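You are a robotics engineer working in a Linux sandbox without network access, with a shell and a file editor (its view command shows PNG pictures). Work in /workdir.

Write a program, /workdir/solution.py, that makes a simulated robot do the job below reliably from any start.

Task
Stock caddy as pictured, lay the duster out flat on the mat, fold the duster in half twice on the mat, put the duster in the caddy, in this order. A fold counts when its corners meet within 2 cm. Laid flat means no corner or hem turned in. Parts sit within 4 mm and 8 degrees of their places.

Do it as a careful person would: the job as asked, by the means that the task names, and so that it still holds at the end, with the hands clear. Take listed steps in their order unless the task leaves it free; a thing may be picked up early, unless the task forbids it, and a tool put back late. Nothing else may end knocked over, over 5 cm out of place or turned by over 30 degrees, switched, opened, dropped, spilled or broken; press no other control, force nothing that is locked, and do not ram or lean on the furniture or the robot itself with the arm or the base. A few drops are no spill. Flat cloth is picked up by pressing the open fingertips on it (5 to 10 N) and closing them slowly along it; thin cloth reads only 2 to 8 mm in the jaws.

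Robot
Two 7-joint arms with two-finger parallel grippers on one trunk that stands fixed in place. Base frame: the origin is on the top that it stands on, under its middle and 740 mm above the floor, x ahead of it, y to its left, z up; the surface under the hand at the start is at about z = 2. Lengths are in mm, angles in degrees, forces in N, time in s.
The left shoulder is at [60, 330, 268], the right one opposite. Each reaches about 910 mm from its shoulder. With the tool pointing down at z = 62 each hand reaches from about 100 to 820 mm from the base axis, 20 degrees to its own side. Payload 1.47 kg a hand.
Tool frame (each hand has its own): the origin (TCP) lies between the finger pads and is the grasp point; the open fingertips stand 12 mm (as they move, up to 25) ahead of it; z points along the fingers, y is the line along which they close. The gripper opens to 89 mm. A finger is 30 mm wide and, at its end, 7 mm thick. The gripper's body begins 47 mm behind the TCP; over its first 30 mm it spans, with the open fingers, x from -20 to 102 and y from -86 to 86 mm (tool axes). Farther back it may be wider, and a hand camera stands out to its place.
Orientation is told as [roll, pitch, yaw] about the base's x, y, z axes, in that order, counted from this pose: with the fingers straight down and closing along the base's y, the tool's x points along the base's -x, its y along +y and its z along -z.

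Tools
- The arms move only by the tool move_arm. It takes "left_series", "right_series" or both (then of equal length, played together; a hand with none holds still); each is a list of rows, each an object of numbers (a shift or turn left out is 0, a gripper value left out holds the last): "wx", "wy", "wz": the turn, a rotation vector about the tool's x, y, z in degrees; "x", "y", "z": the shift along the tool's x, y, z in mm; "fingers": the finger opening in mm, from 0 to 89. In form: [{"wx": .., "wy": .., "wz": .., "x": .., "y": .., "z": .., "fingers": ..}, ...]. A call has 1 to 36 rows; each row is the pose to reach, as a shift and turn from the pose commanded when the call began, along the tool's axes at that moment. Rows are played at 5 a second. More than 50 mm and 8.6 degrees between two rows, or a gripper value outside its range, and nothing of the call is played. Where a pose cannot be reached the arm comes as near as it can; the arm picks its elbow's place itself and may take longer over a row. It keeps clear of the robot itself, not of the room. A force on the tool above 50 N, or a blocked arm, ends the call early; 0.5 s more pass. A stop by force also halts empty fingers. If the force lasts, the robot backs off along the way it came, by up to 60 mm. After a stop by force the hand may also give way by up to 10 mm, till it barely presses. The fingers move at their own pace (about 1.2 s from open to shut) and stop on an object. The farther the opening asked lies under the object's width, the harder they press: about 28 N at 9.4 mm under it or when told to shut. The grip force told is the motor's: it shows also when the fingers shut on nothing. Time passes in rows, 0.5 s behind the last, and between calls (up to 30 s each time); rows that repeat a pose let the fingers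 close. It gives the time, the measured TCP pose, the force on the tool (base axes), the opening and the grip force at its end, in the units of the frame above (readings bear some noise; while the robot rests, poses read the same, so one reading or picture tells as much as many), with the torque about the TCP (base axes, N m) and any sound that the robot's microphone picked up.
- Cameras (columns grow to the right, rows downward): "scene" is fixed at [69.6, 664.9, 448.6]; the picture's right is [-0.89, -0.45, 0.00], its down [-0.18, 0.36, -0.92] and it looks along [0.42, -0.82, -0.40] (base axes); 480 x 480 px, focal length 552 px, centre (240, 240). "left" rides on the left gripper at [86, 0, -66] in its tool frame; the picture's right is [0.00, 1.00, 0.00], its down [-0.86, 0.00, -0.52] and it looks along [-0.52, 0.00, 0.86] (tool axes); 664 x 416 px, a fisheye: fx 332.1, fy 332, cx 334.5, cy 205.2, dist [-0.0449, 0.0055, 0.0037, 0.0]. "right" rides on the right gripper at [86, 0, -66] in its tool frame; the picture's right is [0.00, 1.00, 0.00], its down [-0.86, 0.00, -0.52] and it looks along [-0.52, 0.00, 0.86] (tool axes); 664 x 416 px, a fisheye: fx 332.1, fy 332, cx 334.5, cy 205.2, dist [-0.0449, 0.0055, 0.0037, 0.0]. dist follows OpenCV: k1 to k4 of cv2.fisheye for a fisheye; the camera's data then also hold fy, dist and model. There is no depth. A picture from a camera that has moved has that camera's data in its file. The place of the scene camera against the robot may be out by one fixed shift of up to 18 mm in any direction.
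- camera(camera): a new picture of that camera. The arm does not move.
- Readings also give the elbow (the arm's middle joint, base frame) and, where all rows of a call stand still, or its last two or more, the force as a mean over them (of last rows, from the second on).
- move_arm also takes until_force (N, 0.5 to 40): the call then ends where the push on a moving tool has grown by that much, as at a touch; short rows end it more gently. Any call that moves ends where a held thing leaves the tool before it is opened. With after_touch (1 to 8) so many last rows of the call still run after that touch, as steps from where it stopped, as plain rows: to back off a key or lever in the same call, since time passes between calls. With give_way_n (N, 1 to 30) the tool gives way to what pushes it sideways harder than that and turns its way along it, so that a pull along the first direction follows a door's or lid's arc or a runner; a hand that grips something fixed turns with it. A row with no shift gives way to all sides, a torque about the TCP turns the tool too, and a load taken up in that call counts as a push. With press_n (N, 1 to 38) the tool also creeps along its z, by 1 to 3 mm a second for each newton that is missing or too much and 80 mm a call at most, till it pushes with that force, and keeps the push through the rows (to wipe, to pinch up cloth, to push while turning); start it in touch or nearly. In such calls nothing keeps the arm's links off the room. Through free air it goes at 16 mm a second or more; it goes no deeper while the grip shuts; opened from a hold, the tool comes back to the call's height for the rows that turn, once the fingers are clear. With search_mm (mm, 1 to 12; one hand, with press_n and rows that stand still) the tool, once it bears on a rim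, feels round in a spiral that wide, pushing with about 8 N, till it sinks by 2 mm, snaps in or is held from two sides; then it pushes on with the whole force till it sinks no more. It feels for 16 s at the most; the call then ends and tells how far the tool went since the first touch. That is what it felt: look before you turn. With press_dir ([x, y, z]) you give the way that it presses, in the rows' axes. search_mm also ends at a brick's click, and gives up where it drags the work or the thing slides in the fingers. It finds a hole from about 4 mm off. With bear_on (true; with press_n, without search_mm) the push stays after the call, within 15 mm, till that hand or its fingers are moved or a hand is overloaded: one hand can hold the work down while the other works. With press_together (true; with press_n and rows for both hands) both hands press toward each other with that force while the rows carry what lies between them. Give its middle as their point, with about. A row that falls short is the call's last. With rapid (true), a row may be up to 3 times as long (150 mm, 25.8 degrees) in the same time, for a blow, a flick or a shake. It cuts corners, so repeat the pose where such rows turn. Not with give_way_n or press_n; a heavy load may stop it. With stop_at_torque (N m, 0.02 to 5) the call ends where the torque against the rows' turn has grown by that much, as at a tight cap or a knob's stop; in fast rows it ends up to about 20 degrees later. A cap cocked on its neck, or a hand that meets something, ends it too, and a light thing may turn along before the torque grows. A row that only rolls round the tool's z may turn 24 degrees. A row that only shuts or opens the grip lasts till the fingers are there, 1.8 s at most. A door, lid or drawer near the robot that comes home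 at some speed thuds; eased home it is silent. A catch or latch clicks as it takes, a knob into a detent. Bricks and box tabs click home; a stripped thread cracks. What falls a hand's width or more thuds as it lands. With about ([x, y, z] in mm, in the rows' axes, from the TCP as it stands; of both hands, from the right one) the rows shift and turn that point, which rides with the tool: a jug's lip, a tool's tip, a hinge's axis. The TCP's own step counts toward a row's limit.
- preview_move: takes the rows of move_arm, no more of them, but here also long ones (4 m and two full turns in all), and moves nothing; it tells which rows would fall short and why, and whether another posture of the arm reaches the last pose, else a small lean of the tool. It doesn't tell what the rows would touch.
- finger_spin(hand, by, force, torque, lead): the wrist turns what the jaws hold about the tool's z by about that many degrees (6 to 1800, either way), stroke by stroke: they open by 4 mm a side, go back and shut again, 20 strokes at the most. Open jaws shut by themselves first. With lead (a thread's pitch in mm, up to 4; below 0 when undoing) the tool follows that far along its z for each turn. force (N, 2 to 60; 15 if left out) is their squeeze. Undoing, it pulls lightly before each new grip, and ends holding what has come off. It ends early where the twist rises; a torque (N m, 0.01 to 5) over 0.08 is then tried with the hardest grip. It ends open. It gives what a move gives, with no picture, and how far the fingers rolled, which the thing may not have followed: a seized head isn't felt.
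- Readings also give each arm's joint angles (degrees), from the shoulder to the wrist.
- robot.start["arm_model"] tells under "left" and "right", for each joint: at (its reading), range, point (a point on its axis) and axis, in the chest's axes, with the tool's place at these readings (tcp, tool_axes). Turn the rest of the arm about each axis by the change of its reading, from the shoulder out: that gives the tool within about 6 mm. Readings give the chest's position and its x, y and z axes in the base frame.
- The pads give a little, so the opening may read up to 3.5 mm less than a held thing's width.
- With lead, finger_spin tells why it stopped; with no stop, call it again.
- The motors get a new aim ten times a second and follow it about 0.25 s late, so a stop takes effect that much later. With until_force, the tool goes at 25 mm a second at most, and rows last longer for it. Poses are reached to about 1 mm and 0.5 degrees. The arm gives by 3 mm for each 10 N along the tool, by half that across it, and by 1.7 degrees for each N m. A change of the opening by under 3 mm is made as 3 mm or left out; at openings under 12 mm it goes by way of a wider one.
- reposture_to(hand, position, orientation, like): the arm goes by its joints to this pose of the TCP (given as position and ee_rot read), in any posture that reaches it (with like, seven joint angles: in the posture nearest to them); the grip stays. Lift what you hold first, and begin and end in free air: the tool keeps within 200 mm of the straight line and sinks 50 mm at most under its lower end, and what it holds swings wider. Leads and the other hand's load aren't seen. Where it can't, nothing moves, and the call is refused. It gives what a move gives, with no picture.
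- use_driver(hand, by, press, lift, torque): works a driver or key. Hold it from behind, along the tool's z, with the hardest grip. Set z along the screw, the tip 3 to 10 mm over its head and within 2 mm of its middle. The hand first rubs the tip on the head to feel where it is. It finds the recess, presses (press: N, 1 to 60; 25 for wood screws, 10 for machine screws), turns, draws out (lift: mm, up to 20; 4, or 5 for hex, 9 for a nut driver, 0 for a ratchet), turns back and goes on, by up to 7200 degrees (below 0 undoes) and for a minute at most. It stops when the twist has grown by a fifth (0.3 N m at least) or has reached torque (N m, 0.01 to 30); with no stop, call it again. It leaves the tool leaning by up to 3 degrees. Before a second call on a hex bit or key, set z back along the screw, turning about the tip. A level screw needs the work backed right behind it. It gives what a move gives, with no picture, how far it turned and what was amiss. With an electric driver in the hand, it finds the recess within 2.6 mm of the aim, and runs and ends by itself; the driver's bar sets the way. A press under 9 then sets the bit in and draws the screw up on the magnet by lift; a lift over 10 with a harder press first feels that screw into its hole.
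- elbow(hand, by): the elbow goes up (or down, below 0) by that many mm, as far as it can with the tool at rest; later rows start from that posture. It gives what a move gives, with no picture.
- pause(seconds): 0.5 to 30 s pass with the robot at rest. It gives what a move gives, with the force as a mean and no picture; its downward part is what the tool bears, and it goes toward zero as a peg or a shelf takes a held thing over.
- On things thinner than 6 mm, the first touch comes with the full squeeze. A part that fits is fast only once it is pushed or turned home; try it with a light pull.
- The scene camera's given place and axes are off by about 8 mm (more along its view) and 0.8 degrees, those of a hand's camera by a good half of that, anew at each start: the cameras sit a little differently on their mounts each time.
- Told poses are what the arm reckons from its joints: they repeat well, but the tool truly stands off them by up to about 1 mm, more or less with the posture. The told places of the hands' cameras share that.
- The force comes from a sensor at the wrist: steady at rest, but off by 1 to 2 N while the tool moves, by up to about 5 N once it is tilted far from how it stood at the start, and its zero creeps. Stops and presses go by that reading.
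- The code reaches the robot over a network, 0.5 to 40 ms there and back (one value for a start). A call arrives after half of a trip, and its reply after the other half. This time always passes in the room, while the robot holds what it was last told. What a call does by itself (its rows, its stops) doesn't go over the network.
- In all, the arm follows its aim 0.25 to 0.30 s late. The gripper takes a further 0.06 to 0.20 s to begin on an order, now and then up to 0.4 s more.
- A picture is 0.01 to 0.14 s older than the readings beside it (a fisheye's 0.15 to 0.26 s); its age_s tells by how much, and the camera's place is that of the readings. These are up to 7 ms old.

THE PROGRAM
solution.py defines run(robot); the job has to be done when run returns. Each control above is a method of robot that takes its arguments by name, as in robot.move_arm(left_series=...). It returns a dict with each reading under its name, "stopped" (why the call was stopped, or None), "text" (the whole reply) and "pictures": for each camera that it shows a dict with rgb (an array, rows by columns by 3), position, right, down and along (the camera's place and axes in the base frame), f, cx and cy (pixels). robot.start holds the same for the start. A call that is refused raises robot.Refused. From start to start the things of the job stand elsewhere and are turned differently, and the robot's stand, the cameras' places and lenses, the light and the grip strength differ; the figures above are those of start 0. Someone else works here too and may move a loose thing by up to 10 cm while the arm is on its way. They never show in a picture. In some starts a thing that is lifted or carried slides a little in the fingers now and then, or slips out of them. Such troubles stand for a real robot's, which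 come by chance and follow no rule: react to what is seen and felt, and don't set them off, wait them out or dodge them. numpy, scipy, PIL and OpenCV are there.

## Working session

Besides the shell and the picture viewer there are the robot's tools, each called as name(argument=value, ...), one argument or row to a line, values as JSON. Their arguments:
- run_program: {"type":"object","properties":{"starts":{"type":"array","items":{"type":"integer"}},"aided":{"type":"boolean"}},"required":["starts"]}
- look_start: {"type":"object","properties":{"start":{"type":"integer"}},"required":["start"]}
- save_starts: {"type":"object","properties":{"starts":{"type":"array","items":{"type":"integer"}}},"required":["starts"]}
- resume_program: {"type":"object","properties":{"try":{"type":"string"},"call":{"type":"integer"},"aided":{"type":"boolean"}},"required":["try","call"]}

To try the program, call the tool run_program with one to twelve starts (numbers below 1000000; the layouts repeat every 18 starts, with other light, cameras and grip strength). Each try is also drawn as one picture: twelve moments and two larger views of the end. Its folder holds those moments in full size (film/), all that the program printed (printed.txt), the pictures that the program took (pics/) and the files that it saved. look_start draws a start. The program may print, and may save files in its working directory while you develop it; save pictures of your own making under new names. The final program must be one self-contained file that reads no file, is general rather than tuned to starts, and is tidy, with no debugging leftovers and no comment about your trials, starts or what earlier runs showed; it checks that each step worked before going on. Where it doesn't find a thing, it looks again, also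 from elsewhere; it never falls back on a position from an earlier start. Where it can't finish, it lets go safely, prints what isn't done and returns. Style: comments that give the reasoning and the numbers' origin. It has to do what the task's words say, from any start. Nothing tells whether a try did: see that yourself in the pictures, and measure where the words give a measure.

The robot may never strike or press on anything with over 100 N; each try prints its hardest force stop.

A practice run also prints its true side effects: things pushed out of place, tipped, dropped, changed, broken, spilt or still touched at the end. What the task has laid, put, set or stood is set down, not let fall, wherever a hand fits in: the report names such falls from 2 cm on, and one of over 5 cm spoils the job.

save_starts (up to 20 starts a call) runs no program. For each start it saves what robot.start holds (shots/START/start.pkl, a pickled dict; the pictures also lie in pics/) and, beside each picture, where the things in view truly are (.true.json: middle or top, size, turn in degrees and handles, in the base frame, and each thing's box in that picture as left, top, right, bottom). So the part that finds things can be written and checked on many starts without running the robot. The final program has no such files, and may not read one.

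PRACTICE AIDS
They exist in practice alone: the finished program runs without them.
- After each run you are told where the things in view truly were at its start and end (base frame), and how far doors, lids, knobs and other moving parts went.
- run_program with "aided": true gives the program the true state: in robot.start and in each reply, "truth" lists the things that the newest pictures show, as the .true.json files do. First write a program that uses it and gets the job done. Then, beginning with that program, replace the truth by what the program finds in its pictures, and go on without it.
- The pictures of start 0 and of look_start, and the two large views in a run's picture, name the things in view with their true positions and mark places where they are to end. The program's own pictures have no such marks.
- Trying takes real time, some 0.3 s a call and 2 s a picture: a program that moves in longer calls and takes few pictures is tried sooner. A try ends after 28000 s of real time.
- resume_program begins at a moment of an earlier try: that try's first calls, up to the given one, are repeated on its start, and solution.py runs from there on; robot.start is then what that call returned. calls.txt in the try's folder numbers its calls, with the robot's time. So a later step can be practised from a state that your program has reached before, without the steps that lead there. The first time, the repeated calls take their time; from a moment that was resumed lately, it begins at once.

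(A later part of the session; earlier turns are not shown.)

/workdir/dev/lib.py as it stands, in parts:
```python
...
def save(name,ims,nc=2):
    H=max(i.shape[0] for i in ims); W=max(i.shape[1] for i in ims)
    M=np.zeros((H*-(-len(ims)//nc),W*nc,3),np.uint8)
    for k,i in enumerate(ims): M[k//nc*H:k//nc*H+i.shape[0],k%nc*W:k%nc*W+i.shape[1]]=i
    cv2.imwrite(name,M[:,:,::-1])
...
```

```bash
cd /workdir && cat dev/p0*.py dev/p2*.py dev/p5*.py dev/p7*.py
```

```text
"""Stock the cleaning caddy, lay the duster flat, fold it twice and put it in the caddy.

Lengths are in mm, angles in degrees, forces in N, all in the base frame.
"""
from collections import Counter, namedtuple
from contextlib import suppress
from functools import cache, partial
from itertools import permutations, product

import cv2
import numpy as np
from scipy import ndimage
from scipy.optimize import least_squares, minimize
from scipy.spatial.transform import Rotation

HANDS = ("left", "right")
UP = np.array([0.0, 0.0, 1.0])


class Trouble(Exception):
    """A step that did not work out."""


def other(hand):
    return "left" if hand == "right" else "right"


def unit(v):
    v = np.asarray(v, float)
    return v / (np.linalg.norm(v, axis=-1, keepdims=True) + 1e-12)


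def dist(a, b):
    return float(np.linalg.norm(np.subtract(a, b)))


def heading(v):
    return float(np.degrees(np.arctan2(v[1], v[0])))


def bearing(angle):
    """The level unit vector with that heading."""
    return np.array([np.cos(np.radians(angle)), np.sin(np.radians(angle))])


def leftward(v):
    """A level vector turned by a quarter turn to the left."""
    v = np.asarray(v, float)
    return np.stack([-v[..., 1], v[..., 0]], -1)


def wrap(angle, about=0.0, period=360.0):
    return about + (angle - about + period / 2) % period - period / 2


def at_height(xy, z):
    xy = np.asarray(xy, float)[..., :2]
    return np.concatenate([xy, np.broadcast_to(z, xy.shape[:-1])[..., None]], -1)


def turn(vector):
    """The rotation matrix of a rotation vector in degrees."""
    return Rotation.from_rotvec(np.asarray(vector, float), degrees=True).as_matrix()


# ---------------------------------------------------------------------------------------------
# Pictures
# ---------------------------------------------------------------------------------------------

class View:
    """A picture from a hand's fisheye camera.

    `mount` is how that camera sits off its told place: a shift and a turn in its own axes.
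    The array is shared by all views of the hand, so a calibration corrects earlier views too.
    """

    def __init__(self, picture, mount, opening=OPEN):
        self.data = picture
        self.mount = mount
        self.told_axes = Rotation.from_matrix(
            np.column_stack([picture[k] for k in ("right", "down", "along")])).as_matrix()
        self.rgb = self.balanced(picture["rgb"])
        self.hue, self.sat, self.val = cv2.split(
            cv2.cvtColor(cv2.GaussianBlur(self.rgb, (0, 0), 0.8), cv2.COLOR_RGB2HSV))
        self.usable = self.usable_pixels(opening)

    @staticmethod
    def balanced(rgb):
        """Take out cast and exposure: the table, the largest pale area, becomes a grey of 0.7."""
        rgb = rgb.astype(np.float32)
        sample = cv2.blur(rgb, (5, 5))[::4, ::4].reshape(-1, 3)
        sample = sample[sample.max(1) > 0.55 * np.percentile(sample.max(1), 95)]
        spread = np.ptp(sample, axis=1) / sample.max(1)
        pale = sample[spread <= max(0.22, np.percentile(spread, 5))]
        spread = np.ptp(pale, axis=1) / pale.max(1)
        return rgb * (0.7 / np.median(pale[spread <= np.percentile(spread, 60)], axis=0)).astype(np.float32)

    def usable_pixels(self, opening):
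        """All but the dark rim of the lens and the hand's own fingers."""
        rows, columns = self.val.shape
        v, u = np.mgrid[:rows, :columns]
        usable = (np.hypot(u - self.data["cx"], v - self.data["cy"]) < 1.02 * self.data["f"]).astype(np.uint8)
        to_camera = turn([0.0, CAMERA_TILT, 0.0]).T @ turn([0.0, 0.0, 90.0])
        for side in (-1, 1):
            # The finger, and behind it its linkage, as boxes 3 mm larger than life.
            tip = tip_reach(opening)
            for out, front, back in ((13, tip + 3, tip - 45), (45, tip - 32, -60)):
                box = np.array([[x, side * (opening / 2 + y), z] for x in (-18, 0, 18)
                                for y in (-4, out) for z in (front, back)])
                outline = self.pixels((box - CAMERA_AT) @ to_camera - self.mount[:3])
                cv2.fillConvexPoly(usable, cv2.convexHull(outline.astype(np.int32)), 0)
        usable[-12:] = 0
        return usable > 0

    @property
    def axes(self):
        return self.told_axes @ turn(self.mount[3:])

    @property
    def position(self):
        return self.data["position"] + self.told_axes @ self.mount[:3]

    def bend(self, angle):
        """OpenCV's fisheye model: the picture's radius, in focal lengths, for a ray's angle."""
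        return angle * np.polyval([*self.data["dist"][::-1], 1.0], angle ** 2)

    def pixels(self, local):
        side = np.hypot(local[..., 0], local[..., 1]) + 1e-9
        scale = self.bend(np.minimum(np.arctan2(side, local[..., 2]), 1.5)) / side
        return (local[..., :2] * scale[..., None] * [self.data["f"], self.data["fy"]]
                + [self.data["cx"], self.data["cy"]])

    def project(self, points):
        return self.pixels((np.asarray(points, float) - self.position) @ self.axes)

    def rays(self, pixels):
        flat = (np.asarray(pixels, float) - [self.data["cx"], self.data["cy"]]) / [self.data["f"], self.data["fy"]]
        angles = np.linspace(0, 1.5, 600)
        angle = np.interp(np.linalg.norm(flat, axis=-1), self.bend(angles), angles)[..., None]
        return np.concatenate([unit(flat) * np.sin(angle), np.cos(angle)], -1) @ self.axes.T

    def on_level(self, pixels, z):
        """Where the pixels' rays meet the level plane at height z."""
        rays, eye = self.rays(pixels), self.position
        return eye[:2] + rays[..., :2] * ((eye[2] - z) / np.maximum(-rays[..., 2], 1e-3))[..., None]

    def sample(self, image, points):
        """The image's values at points in space; 0 outside it."""
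        pixels = self.project(points).astype(np.float32)
        grid = pixels.reshape(-1, pixels.shape[-2], 2)
        values = cv2.remap(np.asarray(image, np.float32), grid, None, cv2.INTER_LINEAR)
        return values.reshape(pixels.shape[:-1] + np.shape(image)[2:])

    def sees(self, points):
        return self.sample(self.usable, points) > 0.99

    def colour(self, hue, sat=(0.0, 1.0), val=(0.0, 9.0)):
        """The mask of the pixels within these ranges; a range of hues may run past 360."""
        return (((self.hue - hue[0]) % 360 <= hue[1] - hue[0]) & (self.sat >= sat[0]) & (self.sat <= sat[1])
                & (self.val >= val[0]) & (self.val <= val[1]) & self.usable)

    def edges(self, image, points, outward, reach):
        """Where `image` rises most steeply within `reach` of each point, going outward.

        Gives those places, and the rise over two pixels there (0 where it can't be seen).
        """
        pixel = dist(self.position, points.mean(0)) / self.data["f"]
        steps = np.arange(-reach - 2 * pixel, reach + 2.1 * pixel, pixel / 2)
        lines = points[:, None] + steps[:, None] * outward[:, None]
        slope = 4 * ndimage.gaussian_filter1d(self.sample(image, lines), 2.0, axis=1, order=1, mode="nearest")
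        best = 3 + slope[:, 3:-3].argmax(1)
        before, peak, after = (slope[np.arange(len(best)), best + k] for k in (-1, 0, 1))
        fine = np.clip(0.5 * (before - after) / np.minimum(before - 2 * peak + after, -1e-9), -1, 1)
        found = points + (steps[best] + fine * pixel / 2)[:, None] * outward
        return found, np.where(self.sees(lines).all(1) & (peak >= before) & (peak >= after), peak, 0.0)


class Grid:
    """A map of a level rectangle: rows run along x, columns along y."""

    def __init__(self, low, high, cell):
        self.low, self.cell = np.array(low, float), cell
        self.points = np.stack(np.meshgrid(*(np.arange(a, b, cell) for a, b in zip(low, high)), indexing="ij"), -1)

    def draw(self, view, image, z):
        return view.sample(image, at_height(self.points, z))

    def place(self, cells):
        return self.low + self.cell * np.asarray(cells, float)

    def cells(self, points):
        return (np.asarray(points, float)[..., :2] - self.low) / self.cell

    def read(self, image, points):
        cells = np.moveaxis(self.cells(points), -1, 0)
        return ndimage.map_coordinates(np.asarray(image, np.float32), cells, order=1)

    def outline(self, mask):
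        """The outline of the mask's largest patch, as points."""
        contours = cv2.findContours(mask.astype(np.uint8), cv2.RETR_EXTERNAL, cv2.CHAIN_APPROX_NONE)[0]
        return self.place(max(contours, key=cv2.contourArea)[:, 0, ::-1])


def patches(mask, least):
    """The mask's connected patches of at least so many cells, largest first."""
    labels, count = ndimage.label(mask)
    sizes = np.bincount(labels.ravel(), minlength=count + 1)[1:]
    return [labels == k + 1 for k in np.argsort(-sizes) if sizes[k] >= least]


class Frame(namedtuple("Frame", "x y angle")):
    """Where a thing lies on the table: its own x points away from the robot, its y to the left."""

    def world(self, local):
        local = np.asarray(local, float)
        along = bearing(self.angle)
        return np.array([self.x, self.y]) + local[..., :1] * along + local[..., 1:2] * leftward(along)

    def local(self, points):
        offset = np.asarray(points, float)[..., :2] - [self.x, self.y]
        along = bearing(self.angle)
        return np.stack([offset @ along, offset @ leftward(along)], -1)


# ---------------------------------------------------------------------------------------------
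# The workbench: looking round, and keeping clear of what stands there
# ---------------------------------------------------------------------------------------------

# The leaflet stands behind the mat and the wall behind that; figures in the mat's frame, measured
# in pictures, with 8 mm to spare.
LEAFLET_FOOT, LEAFLET_LEAN, LEAFLET_TOP, LEAFLET_WIDTH = 192.0, 0.5, 270.0, 436.0
WALL = 390.0
MAST_RADIUS, ARM_RADIUS = 85.0, 100.0  # with the distance that the robot keeps from itself
NEAREST, FARTHEST = 185.0, 700.0       # the reach from an arm's base with the fingers down
TRAVEL_Z = 300.0                       # a TCP this high has the whole hand above the leaflet
# Places and yaws from which the right camera sees the whole of its side of the table.
OVERVIEWS = (((380, -310, 520), -90), ((380, -400, 500), -100), ((420, -220, 520), -120))


def hand_points(pose, opening):
    """Points on the outside of a hand: fingers, linkage, body, camera and wrist."""
    tip, half = tip_reach(opening), opening / 2
    slabs = [((-15, 0, 15), half, tip), ((-15, 0, 15), half + 8, tip), ((-15, 0, 15), half + 14, tip - 18),
             ((-18, 0, 18), half + 28, tip - 38), ((-20, 20), half + 42, -47), ((-42, 42), 55, -77),
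             ((70, 102), 25, -47), ((115,), 25, -90), ((-45, 45), 35, -200)]
    local = np.array([[x, side * y, z] for xs, y, z in slabs for x in xs for side in (-1, 1)])
    return pose.position + local @ pose.axes.T


def room_from(points, item, foot, axis):
    """How far points are from an item, taken as a cylinder."""
    along = (points - foot) @ axis
    aside = np.linalg.norm(points - foot - along[:, None] * axis, axis=1) - item.width / 2
    return float(np.max([aside, along - item.height, -along], axis=0).min())


def find_leaflet(view, mat):
    """Between which y of the mat's frame the leaflet stands, by the two green caddies in its lower row."""
    z, y = np.meshgrid(np.arange(0.0, 140.0, 2.0), np.arange(-400.0, 350.0, 2.0), indexing="ij")
    face = at_height(mat.world(np.stack([LEAFLET_FOOT + 8 + LEAFLET_LEAN * z, y], -1)), z)
    places = sorted(y[patch].mean() for patch in patches(view.sample(caddy_mask(view), face) > 0.5, 700))
    if len(places) != 2 or abs(places[1] - places[0] - 200) > 30:
        return -LEAFLET_WIDTH / 2 - 60, LEAFLET_WIDTH / 2 + 10  # anywhere behind the mat
    middle = places[1] - 102.0
    return middle - LEAFLET_WIDTH / 2, middle + LEAFLET_WIDTH / 2


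class Bench:
    """What the robot knows of its workbench, and its means of looking at it."""

    def __init__(self, robot):
        self.arms = Arms(robot)
        self.mounts = {h: np.zeros(6) for h in HANDS}
        self.mat = self.caddy = self.leaflet = None

    def look(self, *hands):
        """New views. A picture is up to 0.26 s older than its pose, so the arms come to rest first."""
        self.arms.call("pause", seconds=0.5)
        views = [View(self.arms.robot.camera(camera=h)["pictures"][h], self.mounts[h], self.arms.opening(h))
                 for h in hands]
        return views[0] if len(views) == 1 else views

    def room(self, points):
        """How far points are from the wall, the leaflet, the mast and the arms' columns."""
        x, y = self.mat.local(points).T
        z = points[:, 2]
        leaflet = np.max([0.9 * (LEAFLET_FOOT + LEAFLET_LEAN * z - x), z - LEAFLET_TOP,
                          self.leaflet[0] - y, y - self.leaflet[1]], axis=0)
        columns = [np.linalg.norm(points[:, :2] - base, axis=1) - ARM_RADIUS for base in self.arms.base.values()]
        return float(np.min([WALL - x, leaflet, np.linalg.norm(points[:, :2], axis=1) - MAST_RADIUS, *columns]))

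    def caddy_room(self, points):
        """How far points are from the stocked caddy: from its walls, and from its row of items."""
        def outside(middle, size):
            return (np.abs(self.caddy.local(points) - middle) - np.divide(size, 2)).max(1)

        z = points[:, 2]
        walls = np.max([outside(CADDY_MIDDLE, CADDY_SIZE), -outside(TRAY_MIDDLE, TRAY_SIZE), z - CADDY_TOP], axis=0)
        # The row is 44 mm wide up to the spray's shoulder, and 26 mm above that.
        rows = [np.maximum(outside((0, 0), (width, 215)), z - CADDY_FLOOR - top) for width, top in ((44, 79), (26, 116))]
        return float(min(walls.min(), np.min(rows)))

    def transit_height(self, hand, goal, least=160.0):
        """The lowest height from which the hand's way to a goal passes the leaflet."""
        now, goal = self.arms.aim[hand], self.arms.unwound(hand, goal)
        for height in np.arange(least, TRAVEL_Z + 30, 20.0):
            way = [now.toward(goal, share).at_z(height) for share in np.linspace(0, 1, 15)]
            room = [self.room(hand_points(pose, OPEN)) for pose in way]
            if min(room) >= min(20.0, room[0], room[-1]):
                return height
        return TRAVEL_Z + 30

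    def travel(self, hand, goal, height, **options):
        """Up to a height, across, and down to the goal; the way across bends round the arm's base."""
        arms = self.arms
        for last_try in (False, True):
            now = arms.aim[hand]
            start, end = (arms.drawn_in(hand, pose.at_z(max(height, pose.position[2])))
                          for pose in (now, arms.unwound(hand, goal)))
            half = start.toward(end, 0.5)
            short = min(280.0, max(arms.radius(hand, pose.position) for pose in (start, end))) - arms.radius(hand, half.position)
            half = half.moved(at_height(max(short, 0.0) * unit(half.position[:2] - arms.base[hand]), 0.0))
            # At full stretch the hand first rises as straight as it can, and comes down the same way.
            up, down = (arms.drawn_in(hand, low.at_z((low.position[2] + high.position[2]) / 2))
                        for low, high in ((now, start), (goal, end)))
            if arms.follow({hand: [up, start, half, end, down, goal]}, **options):
                return
            if arms.stopped or last_try:
                raise Trouble(f"the {hand} hand did not arrive: {arms.stopped or 'out of reach'}")
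            show(arms,hand,'SHORT of %s'%(goal,))  #DBG
            arms.square_up(hand, tolerance=5.0)

    def move(self, hand, goal, least=160.0, **options):
        self.travel(hand, goal, self.transit_height(hand, goal, least), **options)

    def parking(self, hand):
        """A pose out of the other hand's way."""
        side = 1 if hand == "left" else -1
        return Pose([360.0, 480.0 * side, TRAVEL_Z + 30], 150.0 * side)

    def park(self, hand):
        goal = self.parking(hand)
        if dist(self.arms.aim[hand].position, goal.position) > 10:
            self.travel(hand, goal._replace(yaw=self.arms.aim[hand].yaw) if self.arms.wrist(
                hand, goal.position, self.arms.aim[hand].yaw) < 140 else goal, 200.0)

    def withdraw(self):
        """Put down by touch whatever a hand still holds, and park both."""
        arms = self.arms
        for hand in HANDS:
            with suppress(Trouble):
                if arms.opening(hand) > 0.9 and arms.squeeze(hand) > 3:
                    arms.follow({hand: [arms.aim[hand].at_z(25.0)]}, step=5.0, until_force=3.0)
                    arms.set_fingers([hand], min(arms.opening(hand) + 20, OPEN))
                self.park(hand)

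    def relocate_caddy(self):
        """Find the caddy again by its outline, from above; it may have been moved, but hardly turned round."""
        for yaw, aside in ((-270, (0, 0)), (-180, (40, 100)), (-90, (40, -100))):
            eye = at_height(self.caddy.world(np.add(CADDY_MIDDLE, aside)), 400.0)
            goal = camera_pose(eye, yaw, 15.0)
            outward = unit(goal.position[:2] - self.arms.base["right"])
            goal = goal.moved(at_height(outward * max(260 - self.arms.radius("right", goal.position), 0), 0.0))
            self.move("right", goal, TRAVEL_Z)
            view = self.look("right")
            caddy = caddy_by_outline(view, self.caddy)
            log('relocate',caddy and np.array(caddy)-self.caddy)  #DBG
            if caddy:
                self.caddy = caddy
                return view
        raise Trouble("the caddy was not found again")

    def relocate_leaflet(self):
        self.park("left")
        self.travel("right", camera_pose(*OVERVIEWS[0]), TRAVEL_Z, fingers=OPEN)
        self.leaflet = find_leaflet(self.look("right"), self.mat)

    def survey(self):
        """Find the mat and the caddy and calibrate both cameras; gives the left camera's views."""
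        arms = self.arms
        arms.go_both({h: [arms.aim[h].at_z(max(arms.aim[h].position[2], TRAVEL_Z + 30))] for h in HANDS}, fingers=OPEN)
        mat = caddy = None
        for place, yaw in OVERVIEWS:
            arms.go_both({"left": [camera_pose((400, 150, 480), 90)], "right": [camera_pose(place, yaw)]})
            left, right = ([view] for view in self.look(*HANDS))
            mat, caddy = mat or find_mat(right[0]), caddy or find_caddy(right[0])
            if mat and caddy:
                break
        else:
            raise Trouble("the mat and the caddy were not found")
        # Different yaws, heights and tilts separate the mount's six figures from one another.
        for yaw, tilt, height, aside in ((180, 20, 300, (60, 230)), (270, 8, 360, (20, 330)), (270, 25, 250, (0, 200))):
            holes = at_height(caddy.world((0, 0)), height - 30)
            over_holes = camera_pose(holes + at_height(bearing(-yaw) * (tilt - CAMERA_TILT) * 3, 0.0), -yaw, tilt)
            arms.go_both({"left": [camera_pose(at_height(mat.world(aside), height + 50), yaw, tilt)],
                          "right": [over_holes]})
            for views, view in zip((left, right), self.look(*HANDS)):
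                views.append(view)
        self.mat, self.caddy = calibrate(self.mounts["right"], mat, right, caddy, right[1:])
        calibrate(self.mounts["left"], self.mat, left, self.caddy)  # by the mat alone
        self.leaflet = find_leaflet(right[0], self.mat)
        return left


# ---------------------------------------------------------------------------------------------
# Seeing the duster
# ---------------------------------------------------------------------------------------------

SIDE = 274.0     # the duster is square; this is how it measures in a picture, lying flat
CLOTH_Z = 3.0    # the height of its outline where it lies flat
STRIP = 13.85    # it kinks in straight strips this wide, twenty to a side

# A corner of the outline: its two hems leave it `ahead` (counterclockwise) and `behind`, the cloth ends
# `blunt` mm short of where they meet, and `flaw` is small where it looks like one of the cloth's own.
Corner = namedtuple("Corner", "point index ahead behind blunt flaw")


def duster_mask(view):
    return view.colour((36, 60), sat=(0.42, 1.0), val=(0.08, 9.0))


def find_duster(view):
    """The middle of the largest yellow patch on the table, or None."""
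    found = patches(TABLE.draw(view, duster_mask(view), 15.0) > 0.5, 4000 / TABLE.cell ** 2)
    return TABLE.points[found[0]].mean(0) if found else None


class Sheet:
    """The duster as a view from above shows it: its outline and its corners."""

    def __init__(self, view, middle, z=CLOTH_Z):
        self.view = view
        self.grid = grid = Grid(middle - 300, middle + 300, 1.0)
        rgb = grid.draw(view, view.rgb, z)
        near = ndimage.binary_dilation(patches(grid.draw(view, duster_mask(view), z) > 0.5, 1)[0], iterations=4)
        # Red less blue, as a share of both, is 0.5 on the cloth in light and shade, and 0 on the table.
        yellow = ndimage.gaussian_filter((rgb[..., 0] - rgb[..., 2]) / (rgb[..., 0] + rgb[..., 2] + 0.02), 0.8)
        self.mask = ndimage.binary_fill_holes(patches(near & (yellow > 0.45 * np.median(yellow[near])), 1)[0])
        self.share = float(self.mask.sum()) / SIDE ** 2
        self.hidden = float(np.interp(self.share, (0.9, 0.97), (1, 0)))  # how likely more than a tip is out of sight
        self.middle = grid.points[self.mask].mean(0)
        self.depth = ndimage.distance_transform_edt(self.mask)
        self.outline = self.evenly(grid.outline(self.mask))
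        outward = -leftward(self.along(np.arange(len(self.outline)), 4))
        self.whole = view.sees(at_height(self.outline + 6 * outward, z)).mean() > 0.98
        # The smallest rectangle round it; of its four turns, the one nearest to the robot's own.
        centre, _, angle = cv2.minAreaRect(self.outline.astype(np.float32))
        self.box = Frame(*centre, wrap(angle, period=90))
        self.size = np.ptp(self.box.local(self.outline), axis=0)
        # What sticks out along its diagonals: far right, far left, near left and near right.
        self.quad = np.array([self.outline[np.argmax(self.outline @ bearing(self.box.angle + diagonal))]
                              for diagonal in (-45, 45, 135, 225)])
        # Hem 0 is the far one; the left, the near and the right one follow.
        self.hems = np.linalg.norm(np.roll(self.quad, -1, axis=0) - self.quad, axis=1)
        # How far each of these falls short of the rectangle's corner, along both sides together.
        self.blunt = (self.size - np.abs(2 * self.box.local(self.quad))).sum(1) / 2
        self.corners = self.find_corners()
        self.sharp = [any(c.flaw < 2.3 and c.blunt < 9 and dist(c.point, tip) < 14 for c in self.corners)
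                      for tip in self.quad]

    @staticmethod
    def evenly(points):
        """A closed outline, smoothed, counterclockwise and with a point every mm."""
        points = ndimage.gaussian_filter1d(points, 1.2, axis=0, mode="wrap")
        if np.sum(leftward(points) * np.roll(points, -1, 0)) < 0:
            points = points[::-1]
        points = np.vstack([points, points[:1]])
        way = np.concatenate([[0], np.cumsum(np.linalg.norm(np.diff(points, axis=0), axis=1))])
        return np.column_stack([np.interp(np.arange(0, way[-1], 1.0), way, points[:, k]) for k in range(2)])

    def at(self, index):
        return self.outline[np.asarray(index, int) % len(self.outline)]

    def along(self, index, span=8):
        return unit(self.at(np.add(index, span)) - self.at(np.subtract(index, span)))

    def inside(self, point, inset):
        """The place nearest to a point that lies so far inside the outline."""
        deep = self.grid.points[self.depth >= min(inset, self.depth.max())]
        return deep[np.argmin(np.linalg.norm(deep - point, axis=1))]

    def share_beyond(self, point, direction):
        """How much of the cloth's area shows beyond a point, in that direction."""
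        return float(np.sum((self.grid.points[self.mask][::16] - point) @ direction > 0)) * 16 / SIDE ** 2

    def tips(self):
        """Where the outline sticks out: the corners of its hull."""
        hull = cv2.convexHull(self.outline.astype(np.float32))
        return cv2.approxPolyDP(hull, 6.0, True)[:, 0].astype(float)

    def bends(self, span):
        """By how much the outline turns left at each of its points, from `span` before it to `span` after."""
        index = np.arange(len(self.outline))
        before, after = self.along(index - span, span - 1), self.along(index + span, span - 1)
        bend = np.degrees(np.arctan2(np.sum(leftward(before) * after, 1), np.sum(before * after, 1)))
        return ndimage.gaussian_filter1d(bend, span / 3.5, mode="wrap")

    def line(self, first, last):
        """The line through a stretch of outline: a point, the direction and how far the stretch strays."""
        points = self.at(np.arange(min(first, last), max(first, last)))
        middle = points.mean(0)
        direction = np.linalg.svd(points - middle, full_matrices=False)[2][0]
        direction *= np.sign(direction @ (self.at(last) - self.at(first)))
        return middle, direction, float(np.std((points - middle) @ leftward(direction)))

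    def find_corners(self):
        """The outline's convex bends, best first: sharp ones, and at a coarser scale those with a curled tip."""
        found = []
        for span, near, far, tip, penalty in ((7, 5, 32, 2.0, 0.0), (24, 24, 70, 17.0, 0.8)):
            bend = self.bends(span)
            for k in np.flatnonzero((bend > 45) & (bend == ndimage.maximum_filter1d(bend, 4 * span, mode="wrap"))):
                (a, u, stray_a), (b, v, stray_b) = self.line(k + near, k + far), self.line(k - near, k - far)
                angle = np.degrees(np.arccos(np.clip(u @ v, -1, 1)))
                if 40 < angle < 135:
                    point = a + u * np.linalg.solve(np.column_stack([u, -v]), b - a)[0]
                    blunt = np.linalg.norm(self.at(np.arange(k - near - 3, k + near + 4)) - point, axis=1).min()
                    flaw = abs(angle - 90) / 12 + max(blunt - tip, 0) / 1.5 + max(stray_a, stray_b) + penalty
                    found.append(Corner(point, int(k), u, v, float(blunt), float(flaw)))
        corners = []
        for corner in sorted(found, key=lambda corner: corner.flaw):
            if all(dist(corner.point, better.point) > 28 for better in corners):
                corners.append(corner)
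        return corners

    def is_flat(self):
        """Whether it shows all of its square. The least that can be turned in, one strip or a corner cut that
        far back, shortens a side or blunts a corner; a ridge leaves a notch in the outline."""
        notch = (self.size / 2 - np.abs(self.box.local(self.outline))).min(1)
        self.dbg=(self.hems.round(),self.blunt.round(),notch.max().round(1),''.join('.S'[int(v)] for v in self.sharp))  #DBG
        square = self.hems.min() > SIDE - 16 and self.blunt.max() < 16 and notch.max() < 12
        return self.whole and square and all(self.sharp)
```

```bash
cd /workdir && cat dev/dbg.py dev/mock.py dev/e7h.py dev/e7.py dev/states.py; sed -n 150,165p dev/p6*.py; ls runs/086_start25/pics | tail -20
```

```text
import json, time, pickle
T0=time.time()
def log(*a):
    with open('log.txt','a') as f: print('[%4.0f]'%(time.time()-T0),*a,file=f)
def truth(arms,n):
    r=None
    for t in arms.reading.get('truth',[]):
        if t['name']==n: r=t
    return r
def show(arms,h,tag=''):
    L=arms.reading; log(tag,'t=%.1f'%L['t'],h,L[h+'_position'],L[h+'_ee_rot'],'F',L[h+'_force'],'open',L[h+'_opening'],L[h+'_finger_force'],'q',[int(v) for v in L[h+'_joint angles']],arms.stopped or '')
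def dus(arms,tag=''):
    d=truth(arms,'duster')
    if d: log(tag,'t=%.0f'%arms.reading['t'],'own',[[int(v) for v in c] for c in d['own_corners']],'open',d['lies_open'],'top',d['top_z'],{k:v for k,v in d.items() if k not in('name','own_corners','corners','lies_open','top_z','box','centre')} or '')
np.set_printoptions(precision=2,suppress=True,linewidth=250,legacy='1.25')
def resumed(robot,start):
    if 'arm_model' not in robot.start:
        robot.start['arm_model']={'left':{'point':[[60,330,0]]},'right':{'point':[[60,-330,0]]}}
    b=Bench(robot); m,mat,caddy=STATES[start]
    for h in HANDS: b.mounts[h][:]=m[h]
    b.leaflet=(-240,212); b.mat=Frame(*mat); b.caddy=Frame(*caddy)
    return b
def own(arms): return np.array(truth(arms,'duster')['own_corners'])
def pw(a,tag):
    d=truth(a,'duster')
    if not d: return log(tag,'t %.0f'%a.reading['t'],'open',a.opening('left'),a.opening('right'))
    o=own(a); log(tag,'t %.0f'%a.reading['t'],str(o.astype(int).tolist()).replace(' ',''),'AB %.0f DC %.0f AD %.0f BC %.0f AC %.0f BD %.0f'%tuple(dist(o[i],o[j]) for i,j in ((0,3),(1,2),(0,1),(3,2),(0,2),(3,1))),'top %d'%d['top_z'],d['lies_open'],'open',a.opening('left'),a.opening('right'))
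def logitem(arms,item,s):
    t=truth(arms,item.name)
    if s.score>0.3 and t:
        e=(s.foot+s.axis*item.height/2-t['centre'])[:2]
        if s.score<0.5 or s.axis[2]<.5 or np.abs(e).max()>2.5: log('  see',item.name,'%.2f'%s.score,e.round(1),'LYING' if s.axis[2]<.5 else '')
    elif s.score>0.3: log('  see',item.name,'%.2f'%s.score,s.foot.round(),'LYING' if s.axis[2]<.5 else '')
def near(a,p):
    if not truth(a,'duster'): return ''
    d=np.linalg.norm(own(a)[:,:2]-p[:2],axis=1); return ' '.join('%s%d'%('ADCB'[k],d[k]) for k in np.argsort(d) if d[k]<60)
CAP=3900
class TimeUp(BaseException): pass
_run=run
def run(robot):
    import traceback; log("clock",time.strftime("%H:%M:%S"))
    try: (globals().get('drive') or _run)(robot)
    except TimeUp: log('TIMEUP')
    except Exception: log('CRASH',traceback.format_exc()[-900:])
AGAIN=False
def again(b):
    while AGAIN:
        f=Folder(b); f.start_folds=2; f.put_away(b.caddy.world(TRAY_MIDDLE)); log('DONE',b.arms.reading['t'])
def variant(a,n): return int(abs(sum(a.robot.start['left_position'])+sum(a.robot.start['right_position']))*10+.5)%n
def spread(a):
    if not truth(a,'duster'): return ''
    o=own(a); return 'SPREAD %.0f xy %.0f'%(max(dist(p,q) for p in o for q in o),max(dist(p[:2],q[:2]) for p in o for q in o))
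# a stand-in robot that goes where it is told; catches slips in the code
import sys; sys.path.insert(0,'dev')
from t5 import *
import lib, time, collections
import solution as S
S.log=lambda *a: print('   ',*[str(x)[:150] for x in a]) if 'v' in sys.argv else None
class Mock:
    class Refused(Exception): pass
    def __init__(s,st):
        s.start=pickle.load(open(f'shots/{st}/start.pkl','rb')); s.r={k:v for k,v in s.start.items() if k not in('arm_model','truth')}; s.r['stopped']=None; s.n=collections.Counter(); s.arms=None; s.thick=2.2
    def put(s,h,p,ax):
        s.r[h+'_position']=list(p); s.r[h+'_ee_rot']=list(Rotation.from_matrix(ax@TOOL_DOWN).as_euler('xyz',degrees=True))
        q=list(s.r[h+'_joint angles']); pose=Pose.from_axes(p,ax); side=1 if h=='left' else -1
        q[6]=side*wrap(pose.yaw-s.arms.mid_yaw(h,pose.position)); q[2]=q[4]=0; s.r[h+'_joint angles']=q
    def move_arm(s,**k):
        for h in HANDS:
            rows=k.get(h+'_series')
            if not rows: continue
            assert 1<=len(rows)<=36; import json; json.dumps(rows)
            prev=np.zeros(3); pr=np.eye(3)
            for r in rows:
                d=np.array([r.get(c,0) for c in 'xyz']); R=turn([r.get(c,0) for c in ('wx','wy','wz')])
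                assert dist(d,prev)<=50 and np.degrees(Rotation.from_matrix(pr.T@R).magnitude())<=8.6,(h,d,prev); prev,pr=d,R
                if 'fingers' in r: assert 0<=r['fingers']<=89; s.r[h+'_opening']=max(r['fingers'],s.thick)
            a=s.arms.aim[h]; p=a.position+a.axes@d
            if 'until_force' in k and p[2]<28: p[2]=28
            s.put(h,p,a.axes@R)
        s.r['t']+=.5+.2*len(rows or k['left_series']); return dict(s.r)
    def pause(s,seconds): s.r['t']+=seconds; return dict(s.r)
    def reposture_to(s,**k): return dict(s.r)
    def camera(s,camera): return s.start
def sheet_of(png,z=3):
    v=S.View(loadpic(png),mounts_of(png)['left' if 'left' in png else 'right']); return S.Sheet(v,S.find_duster(v),z)
def bench(run):
    st=int(run.split('start')[1]); r=Mock(st%18); b=S.Bench(r); r.arms=b.arms
    m,mat,caddy=pickle.load(open(f'runs/{run}/state.pkl','rb')); b.mat=S.Frame(*mat); b.caddy=S.Frame(*caddy); b.leaflet=(-240,212); b.relocate_caddy=lambda:None
    for h in HANDS: r.put(h,b.parking(h).position,b.parking(h).axes); b.arms.aim[h]=b.parking(h)
    return b
if __name__=='__main__':
    import subprocess,re
    run=sys.argv[1]; b=bench(run); f=S.Folder(b)
    pics=subprocess.run(['python3','dev/looks.py',run,*re.findall(r'LOOK [\d.]+ t (\d+)',open(f'runs/{run}/log.txt',errors='ignore').read())[:int(os.environ.get('N',14))]],capture_output=True,text=True).stdout.split()
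    sheets=[sheet_of(p) for p in pics]; print([round(s.share,2) for s in sheets])
    for i,s in enumerate(sheets):
        f.look=lambda *a:s
        def attempt(name,fn):
            t=time.time(); t0=b.arms.reading['t']
            try: r=fn(); r='none' if r is None else 'ok'
            except S.Trouble as why: r=str(why)
            print(i,round(s.share,2),name,r,'%.1fs cpu %.0f sim'%(time.time()-t,b.arms.reading['t']-t0))
        if s.share>.75:
            for name,most,step in f.remedies(s,0): attempt(name,step)
        if s.is_flat() and f.on_mat(s.outline): attempt('fold1',lambda:f.fold_once(s))
        elif f.is_pack(s,1): attempt('fold2',lambda:f.fold_again(s))
        elif f.is_pack(s,2) and f.on_mat(s.outline): b.arms.robot.thick=4; attempt('stow',lambda:f.stow(s)); b.arms.robot.thick=2.2
        else: attempt('open',lambda:f.open_further(s))
    attempt('set_down',f.set_down)
def setup(robot):
    b=resumed(robot,25); b.leaflet=(-231,205); f=Folder(b); a=b.arms
    v=b.look('left'); s=Sheet(v,find_duster(v),PACK_Z); pw(a,'start')
    f.tail=-bearing(b.mat.angle); f.longer_end=np.array([0.,-1])
    return b,f,a,s
def watch(f,pics=()):
    c0=f.carry
    def carry(st,step):
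        if len(st)<4: return c0(st,step)
        for k in range(0,len(st),2):
            c0(st[k:k+2],step); pw(f.arms,'  st %s'%f.arms.aim['right'].position.astype(int))
            if k in pics: f.arms.robot.camera(camera='right'); f.arms.robot.camera(camera='scene')
    f.carry=carry
END_PINCH,END_PIN=32.,20.
def drive(robot):
    b,f,a,s=setup(robot); watch(f,())
    sh=f.shut
    def shut(h): pw(a,'swept'); a.robot.camera(camera='right'); sh(h); a.robot.camera(camera='right')
    f.shut=shut
    m=f.fold_again(s); log(spread(a))
import glob,pickle
S={0:({'left':[4.2,-1.46,1.71,-.18,.27,.17],'right':[7.41,3.21,3.9,-.55,-.43,.15]},(347,-150,0),(410,-484,0))}
for f in sorted(glob.glob('/workdir/runs/*/state.pkl')):
    st=int(f.split('start')[1].split('/')[0])
    if st==0: continue
    m,a,c=pickle.load(open(f,'rb'))
    S[st]=({h:[round(float(x),3) for x in v] for h,v in m.items()},tuple(round(float(x),2) for x in a),tuple(round(float(x),2) for x in c))
print('STATES =',S)
        if arms.follow({hand: [grasp]}, step=5.0, until_force=6.0):
            arms.set_fingers([hand], item.width - 14)
        show(arms,hand,'shut')  #DBG
        if not self.holds(hand, item):
            raise Trouble(f"the fingers missed the {item.name}")

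    def carry(self, hand, item, goal):
        """Lift the item and bring it over a goal, a grasp pose."""
        above = goal.moved(UP * CARRY_Z)
        self.bench.move(hand, above, above.position[2], step=35.0)
        if not self.holds(hand, item):
            raise Trouble(f"the {item.name} slipped out")

    def set_down(self, hand, item, goal):
        """Lower the item till it touches; it may have slid down in the fingers, so the last 25 mm are felt."""
        self.arms.go(hand, goal.moved(UP * 25), step=30.0)
342_right.json
342_right.png
344_right.json
344_right.png
345_scene.json
345_scene.png
348_right.json
348_right.png
349_scene.json
349_scene.png
352_right.json
352_right.png
353_scene.json
353_scene.png
356_right.json
356_right.png
357_scene.json
357_scene.png
367_left.json
367_left.png
```

```bash
cd /workdir && ls runs/086_start25/pics | head -8; ls runs/ | tail -8; python3 - <<'E'
from PIL import Image
import glob
fs=sorted(glob.glob('runs/086_start25/pics/339*.png')+glob.glob('runs/086_start25/pics/342*.png')+glob.glob('runs/086_start25/pics/34[01]*.png'))
print(fs)
ims=[Image.open(f) for f in fs]
W=sum(i.width for i in ims); o=Image.new('RGB',(W,max(i.height for i in ims))); x=0
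for i in ims: o.paste(i,(x,0)); x+=i.width
o.save('/tmp/a.png')
E
grep -n "camera" runs/085_start25/calls.txt | tail -30; cat dev/lib.py | head -60
```

```text
330_left.json
330_left.png
339_right.json
339_right.png
342_right.json
342_right.png
344_right.json
344_right.png
085_start30
085_start34
085_start35
085_start45
086_start25
087_start25
088_start25
089_start25
['runs/086_start25/pics/339_right.png', 'runs/086_start25/pics/342_right.png']
265:265 544.2 s camera
285:285 595.1 s camera
304:304 645.4 s camera
322:322 686.6 s camera
348:348 748.5 s camera
376:376 818.1 s camera
392:392 858.4 s camera
402:402 876.4 s camera
405:405 879.9 s camera
415:415 898.8 s camera
429:429 929.9 s camera
441:441 955.3 s camera
455:455 990.7 s camera
475:475 1044.0 s camera
494:494 1093.3 s camera
510:510 1132.7 s camera
540:540 1199.2 s camera
567:567 1263.7 s camera
594:594 1324.3 s camera
611:611 1365.5 s camera
621:621 1384.5 s camera
634:634 1415.9 s camera
654:654 1467.8 s camera
672:672 1515.3 s camera
676:676 1522.4 s camera
684:684 1540.5 s camera
687:687 1546.2 s camera
694:694 1561.0 s camera
697:697 1564.0 s camera
718:718 1621.9 s camera
import glob,json,sys,os
_d=os.path.dirname(os.path.abspath(__file__))
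for _f in sorted(glob.glob(_d+'/[pq][0-9]_*.py')): exec(compile(open(_f).read(),_f,'exec'))
def loadpic(png):
    c=json.load(open(png[:-4]+'.json')); c['rgb']=cv2.imread(png)[:,:,::-1].copy()
    for k in('position','right','down','along'): c[k]=np.array(c[k],float)
    return c
def u8(im): return (np.clip(im,0,1)*255).astype(np.uint8)
def save(name,ims,nc=2):
    H=max(i.shape[0] for i in ims); W=max(i.shape[1] for i in ims)
    M=np.zeros((H*-(-len(ims)//nc),W*nc,3),np.uint8)
    for k,i in enumerate(ims): M[k//nc*H:k//nc*H+i.shape[0],k%nc*W:k%nc*W+i.shape[1]]=i
    cv2.imwrite(name,M[:,:,::-1])
np.set_printoptions(precision=2,suppress=True,linewidth=200)
def log(*a): print(*a)
MOUNTS={'left':np.array([4.2,-1.46,1.71,-.18,.27,.17]),'right':np.array([7.41,3.21,3.9,-.55,-.43,.15])}
def topdown(png,c,half=220,cell=0.8,z=3,mount=None):
    v=View(loadpic(png),MOUNTS['left' if 'left' in png else 'right'] if mount is None else mount)
    g=Grid(np.array(c[:2])-half,np.array(c[:2])+half,cell)
    return u8(g.draw(v,v.rgb,z)).copy(),g,v
```

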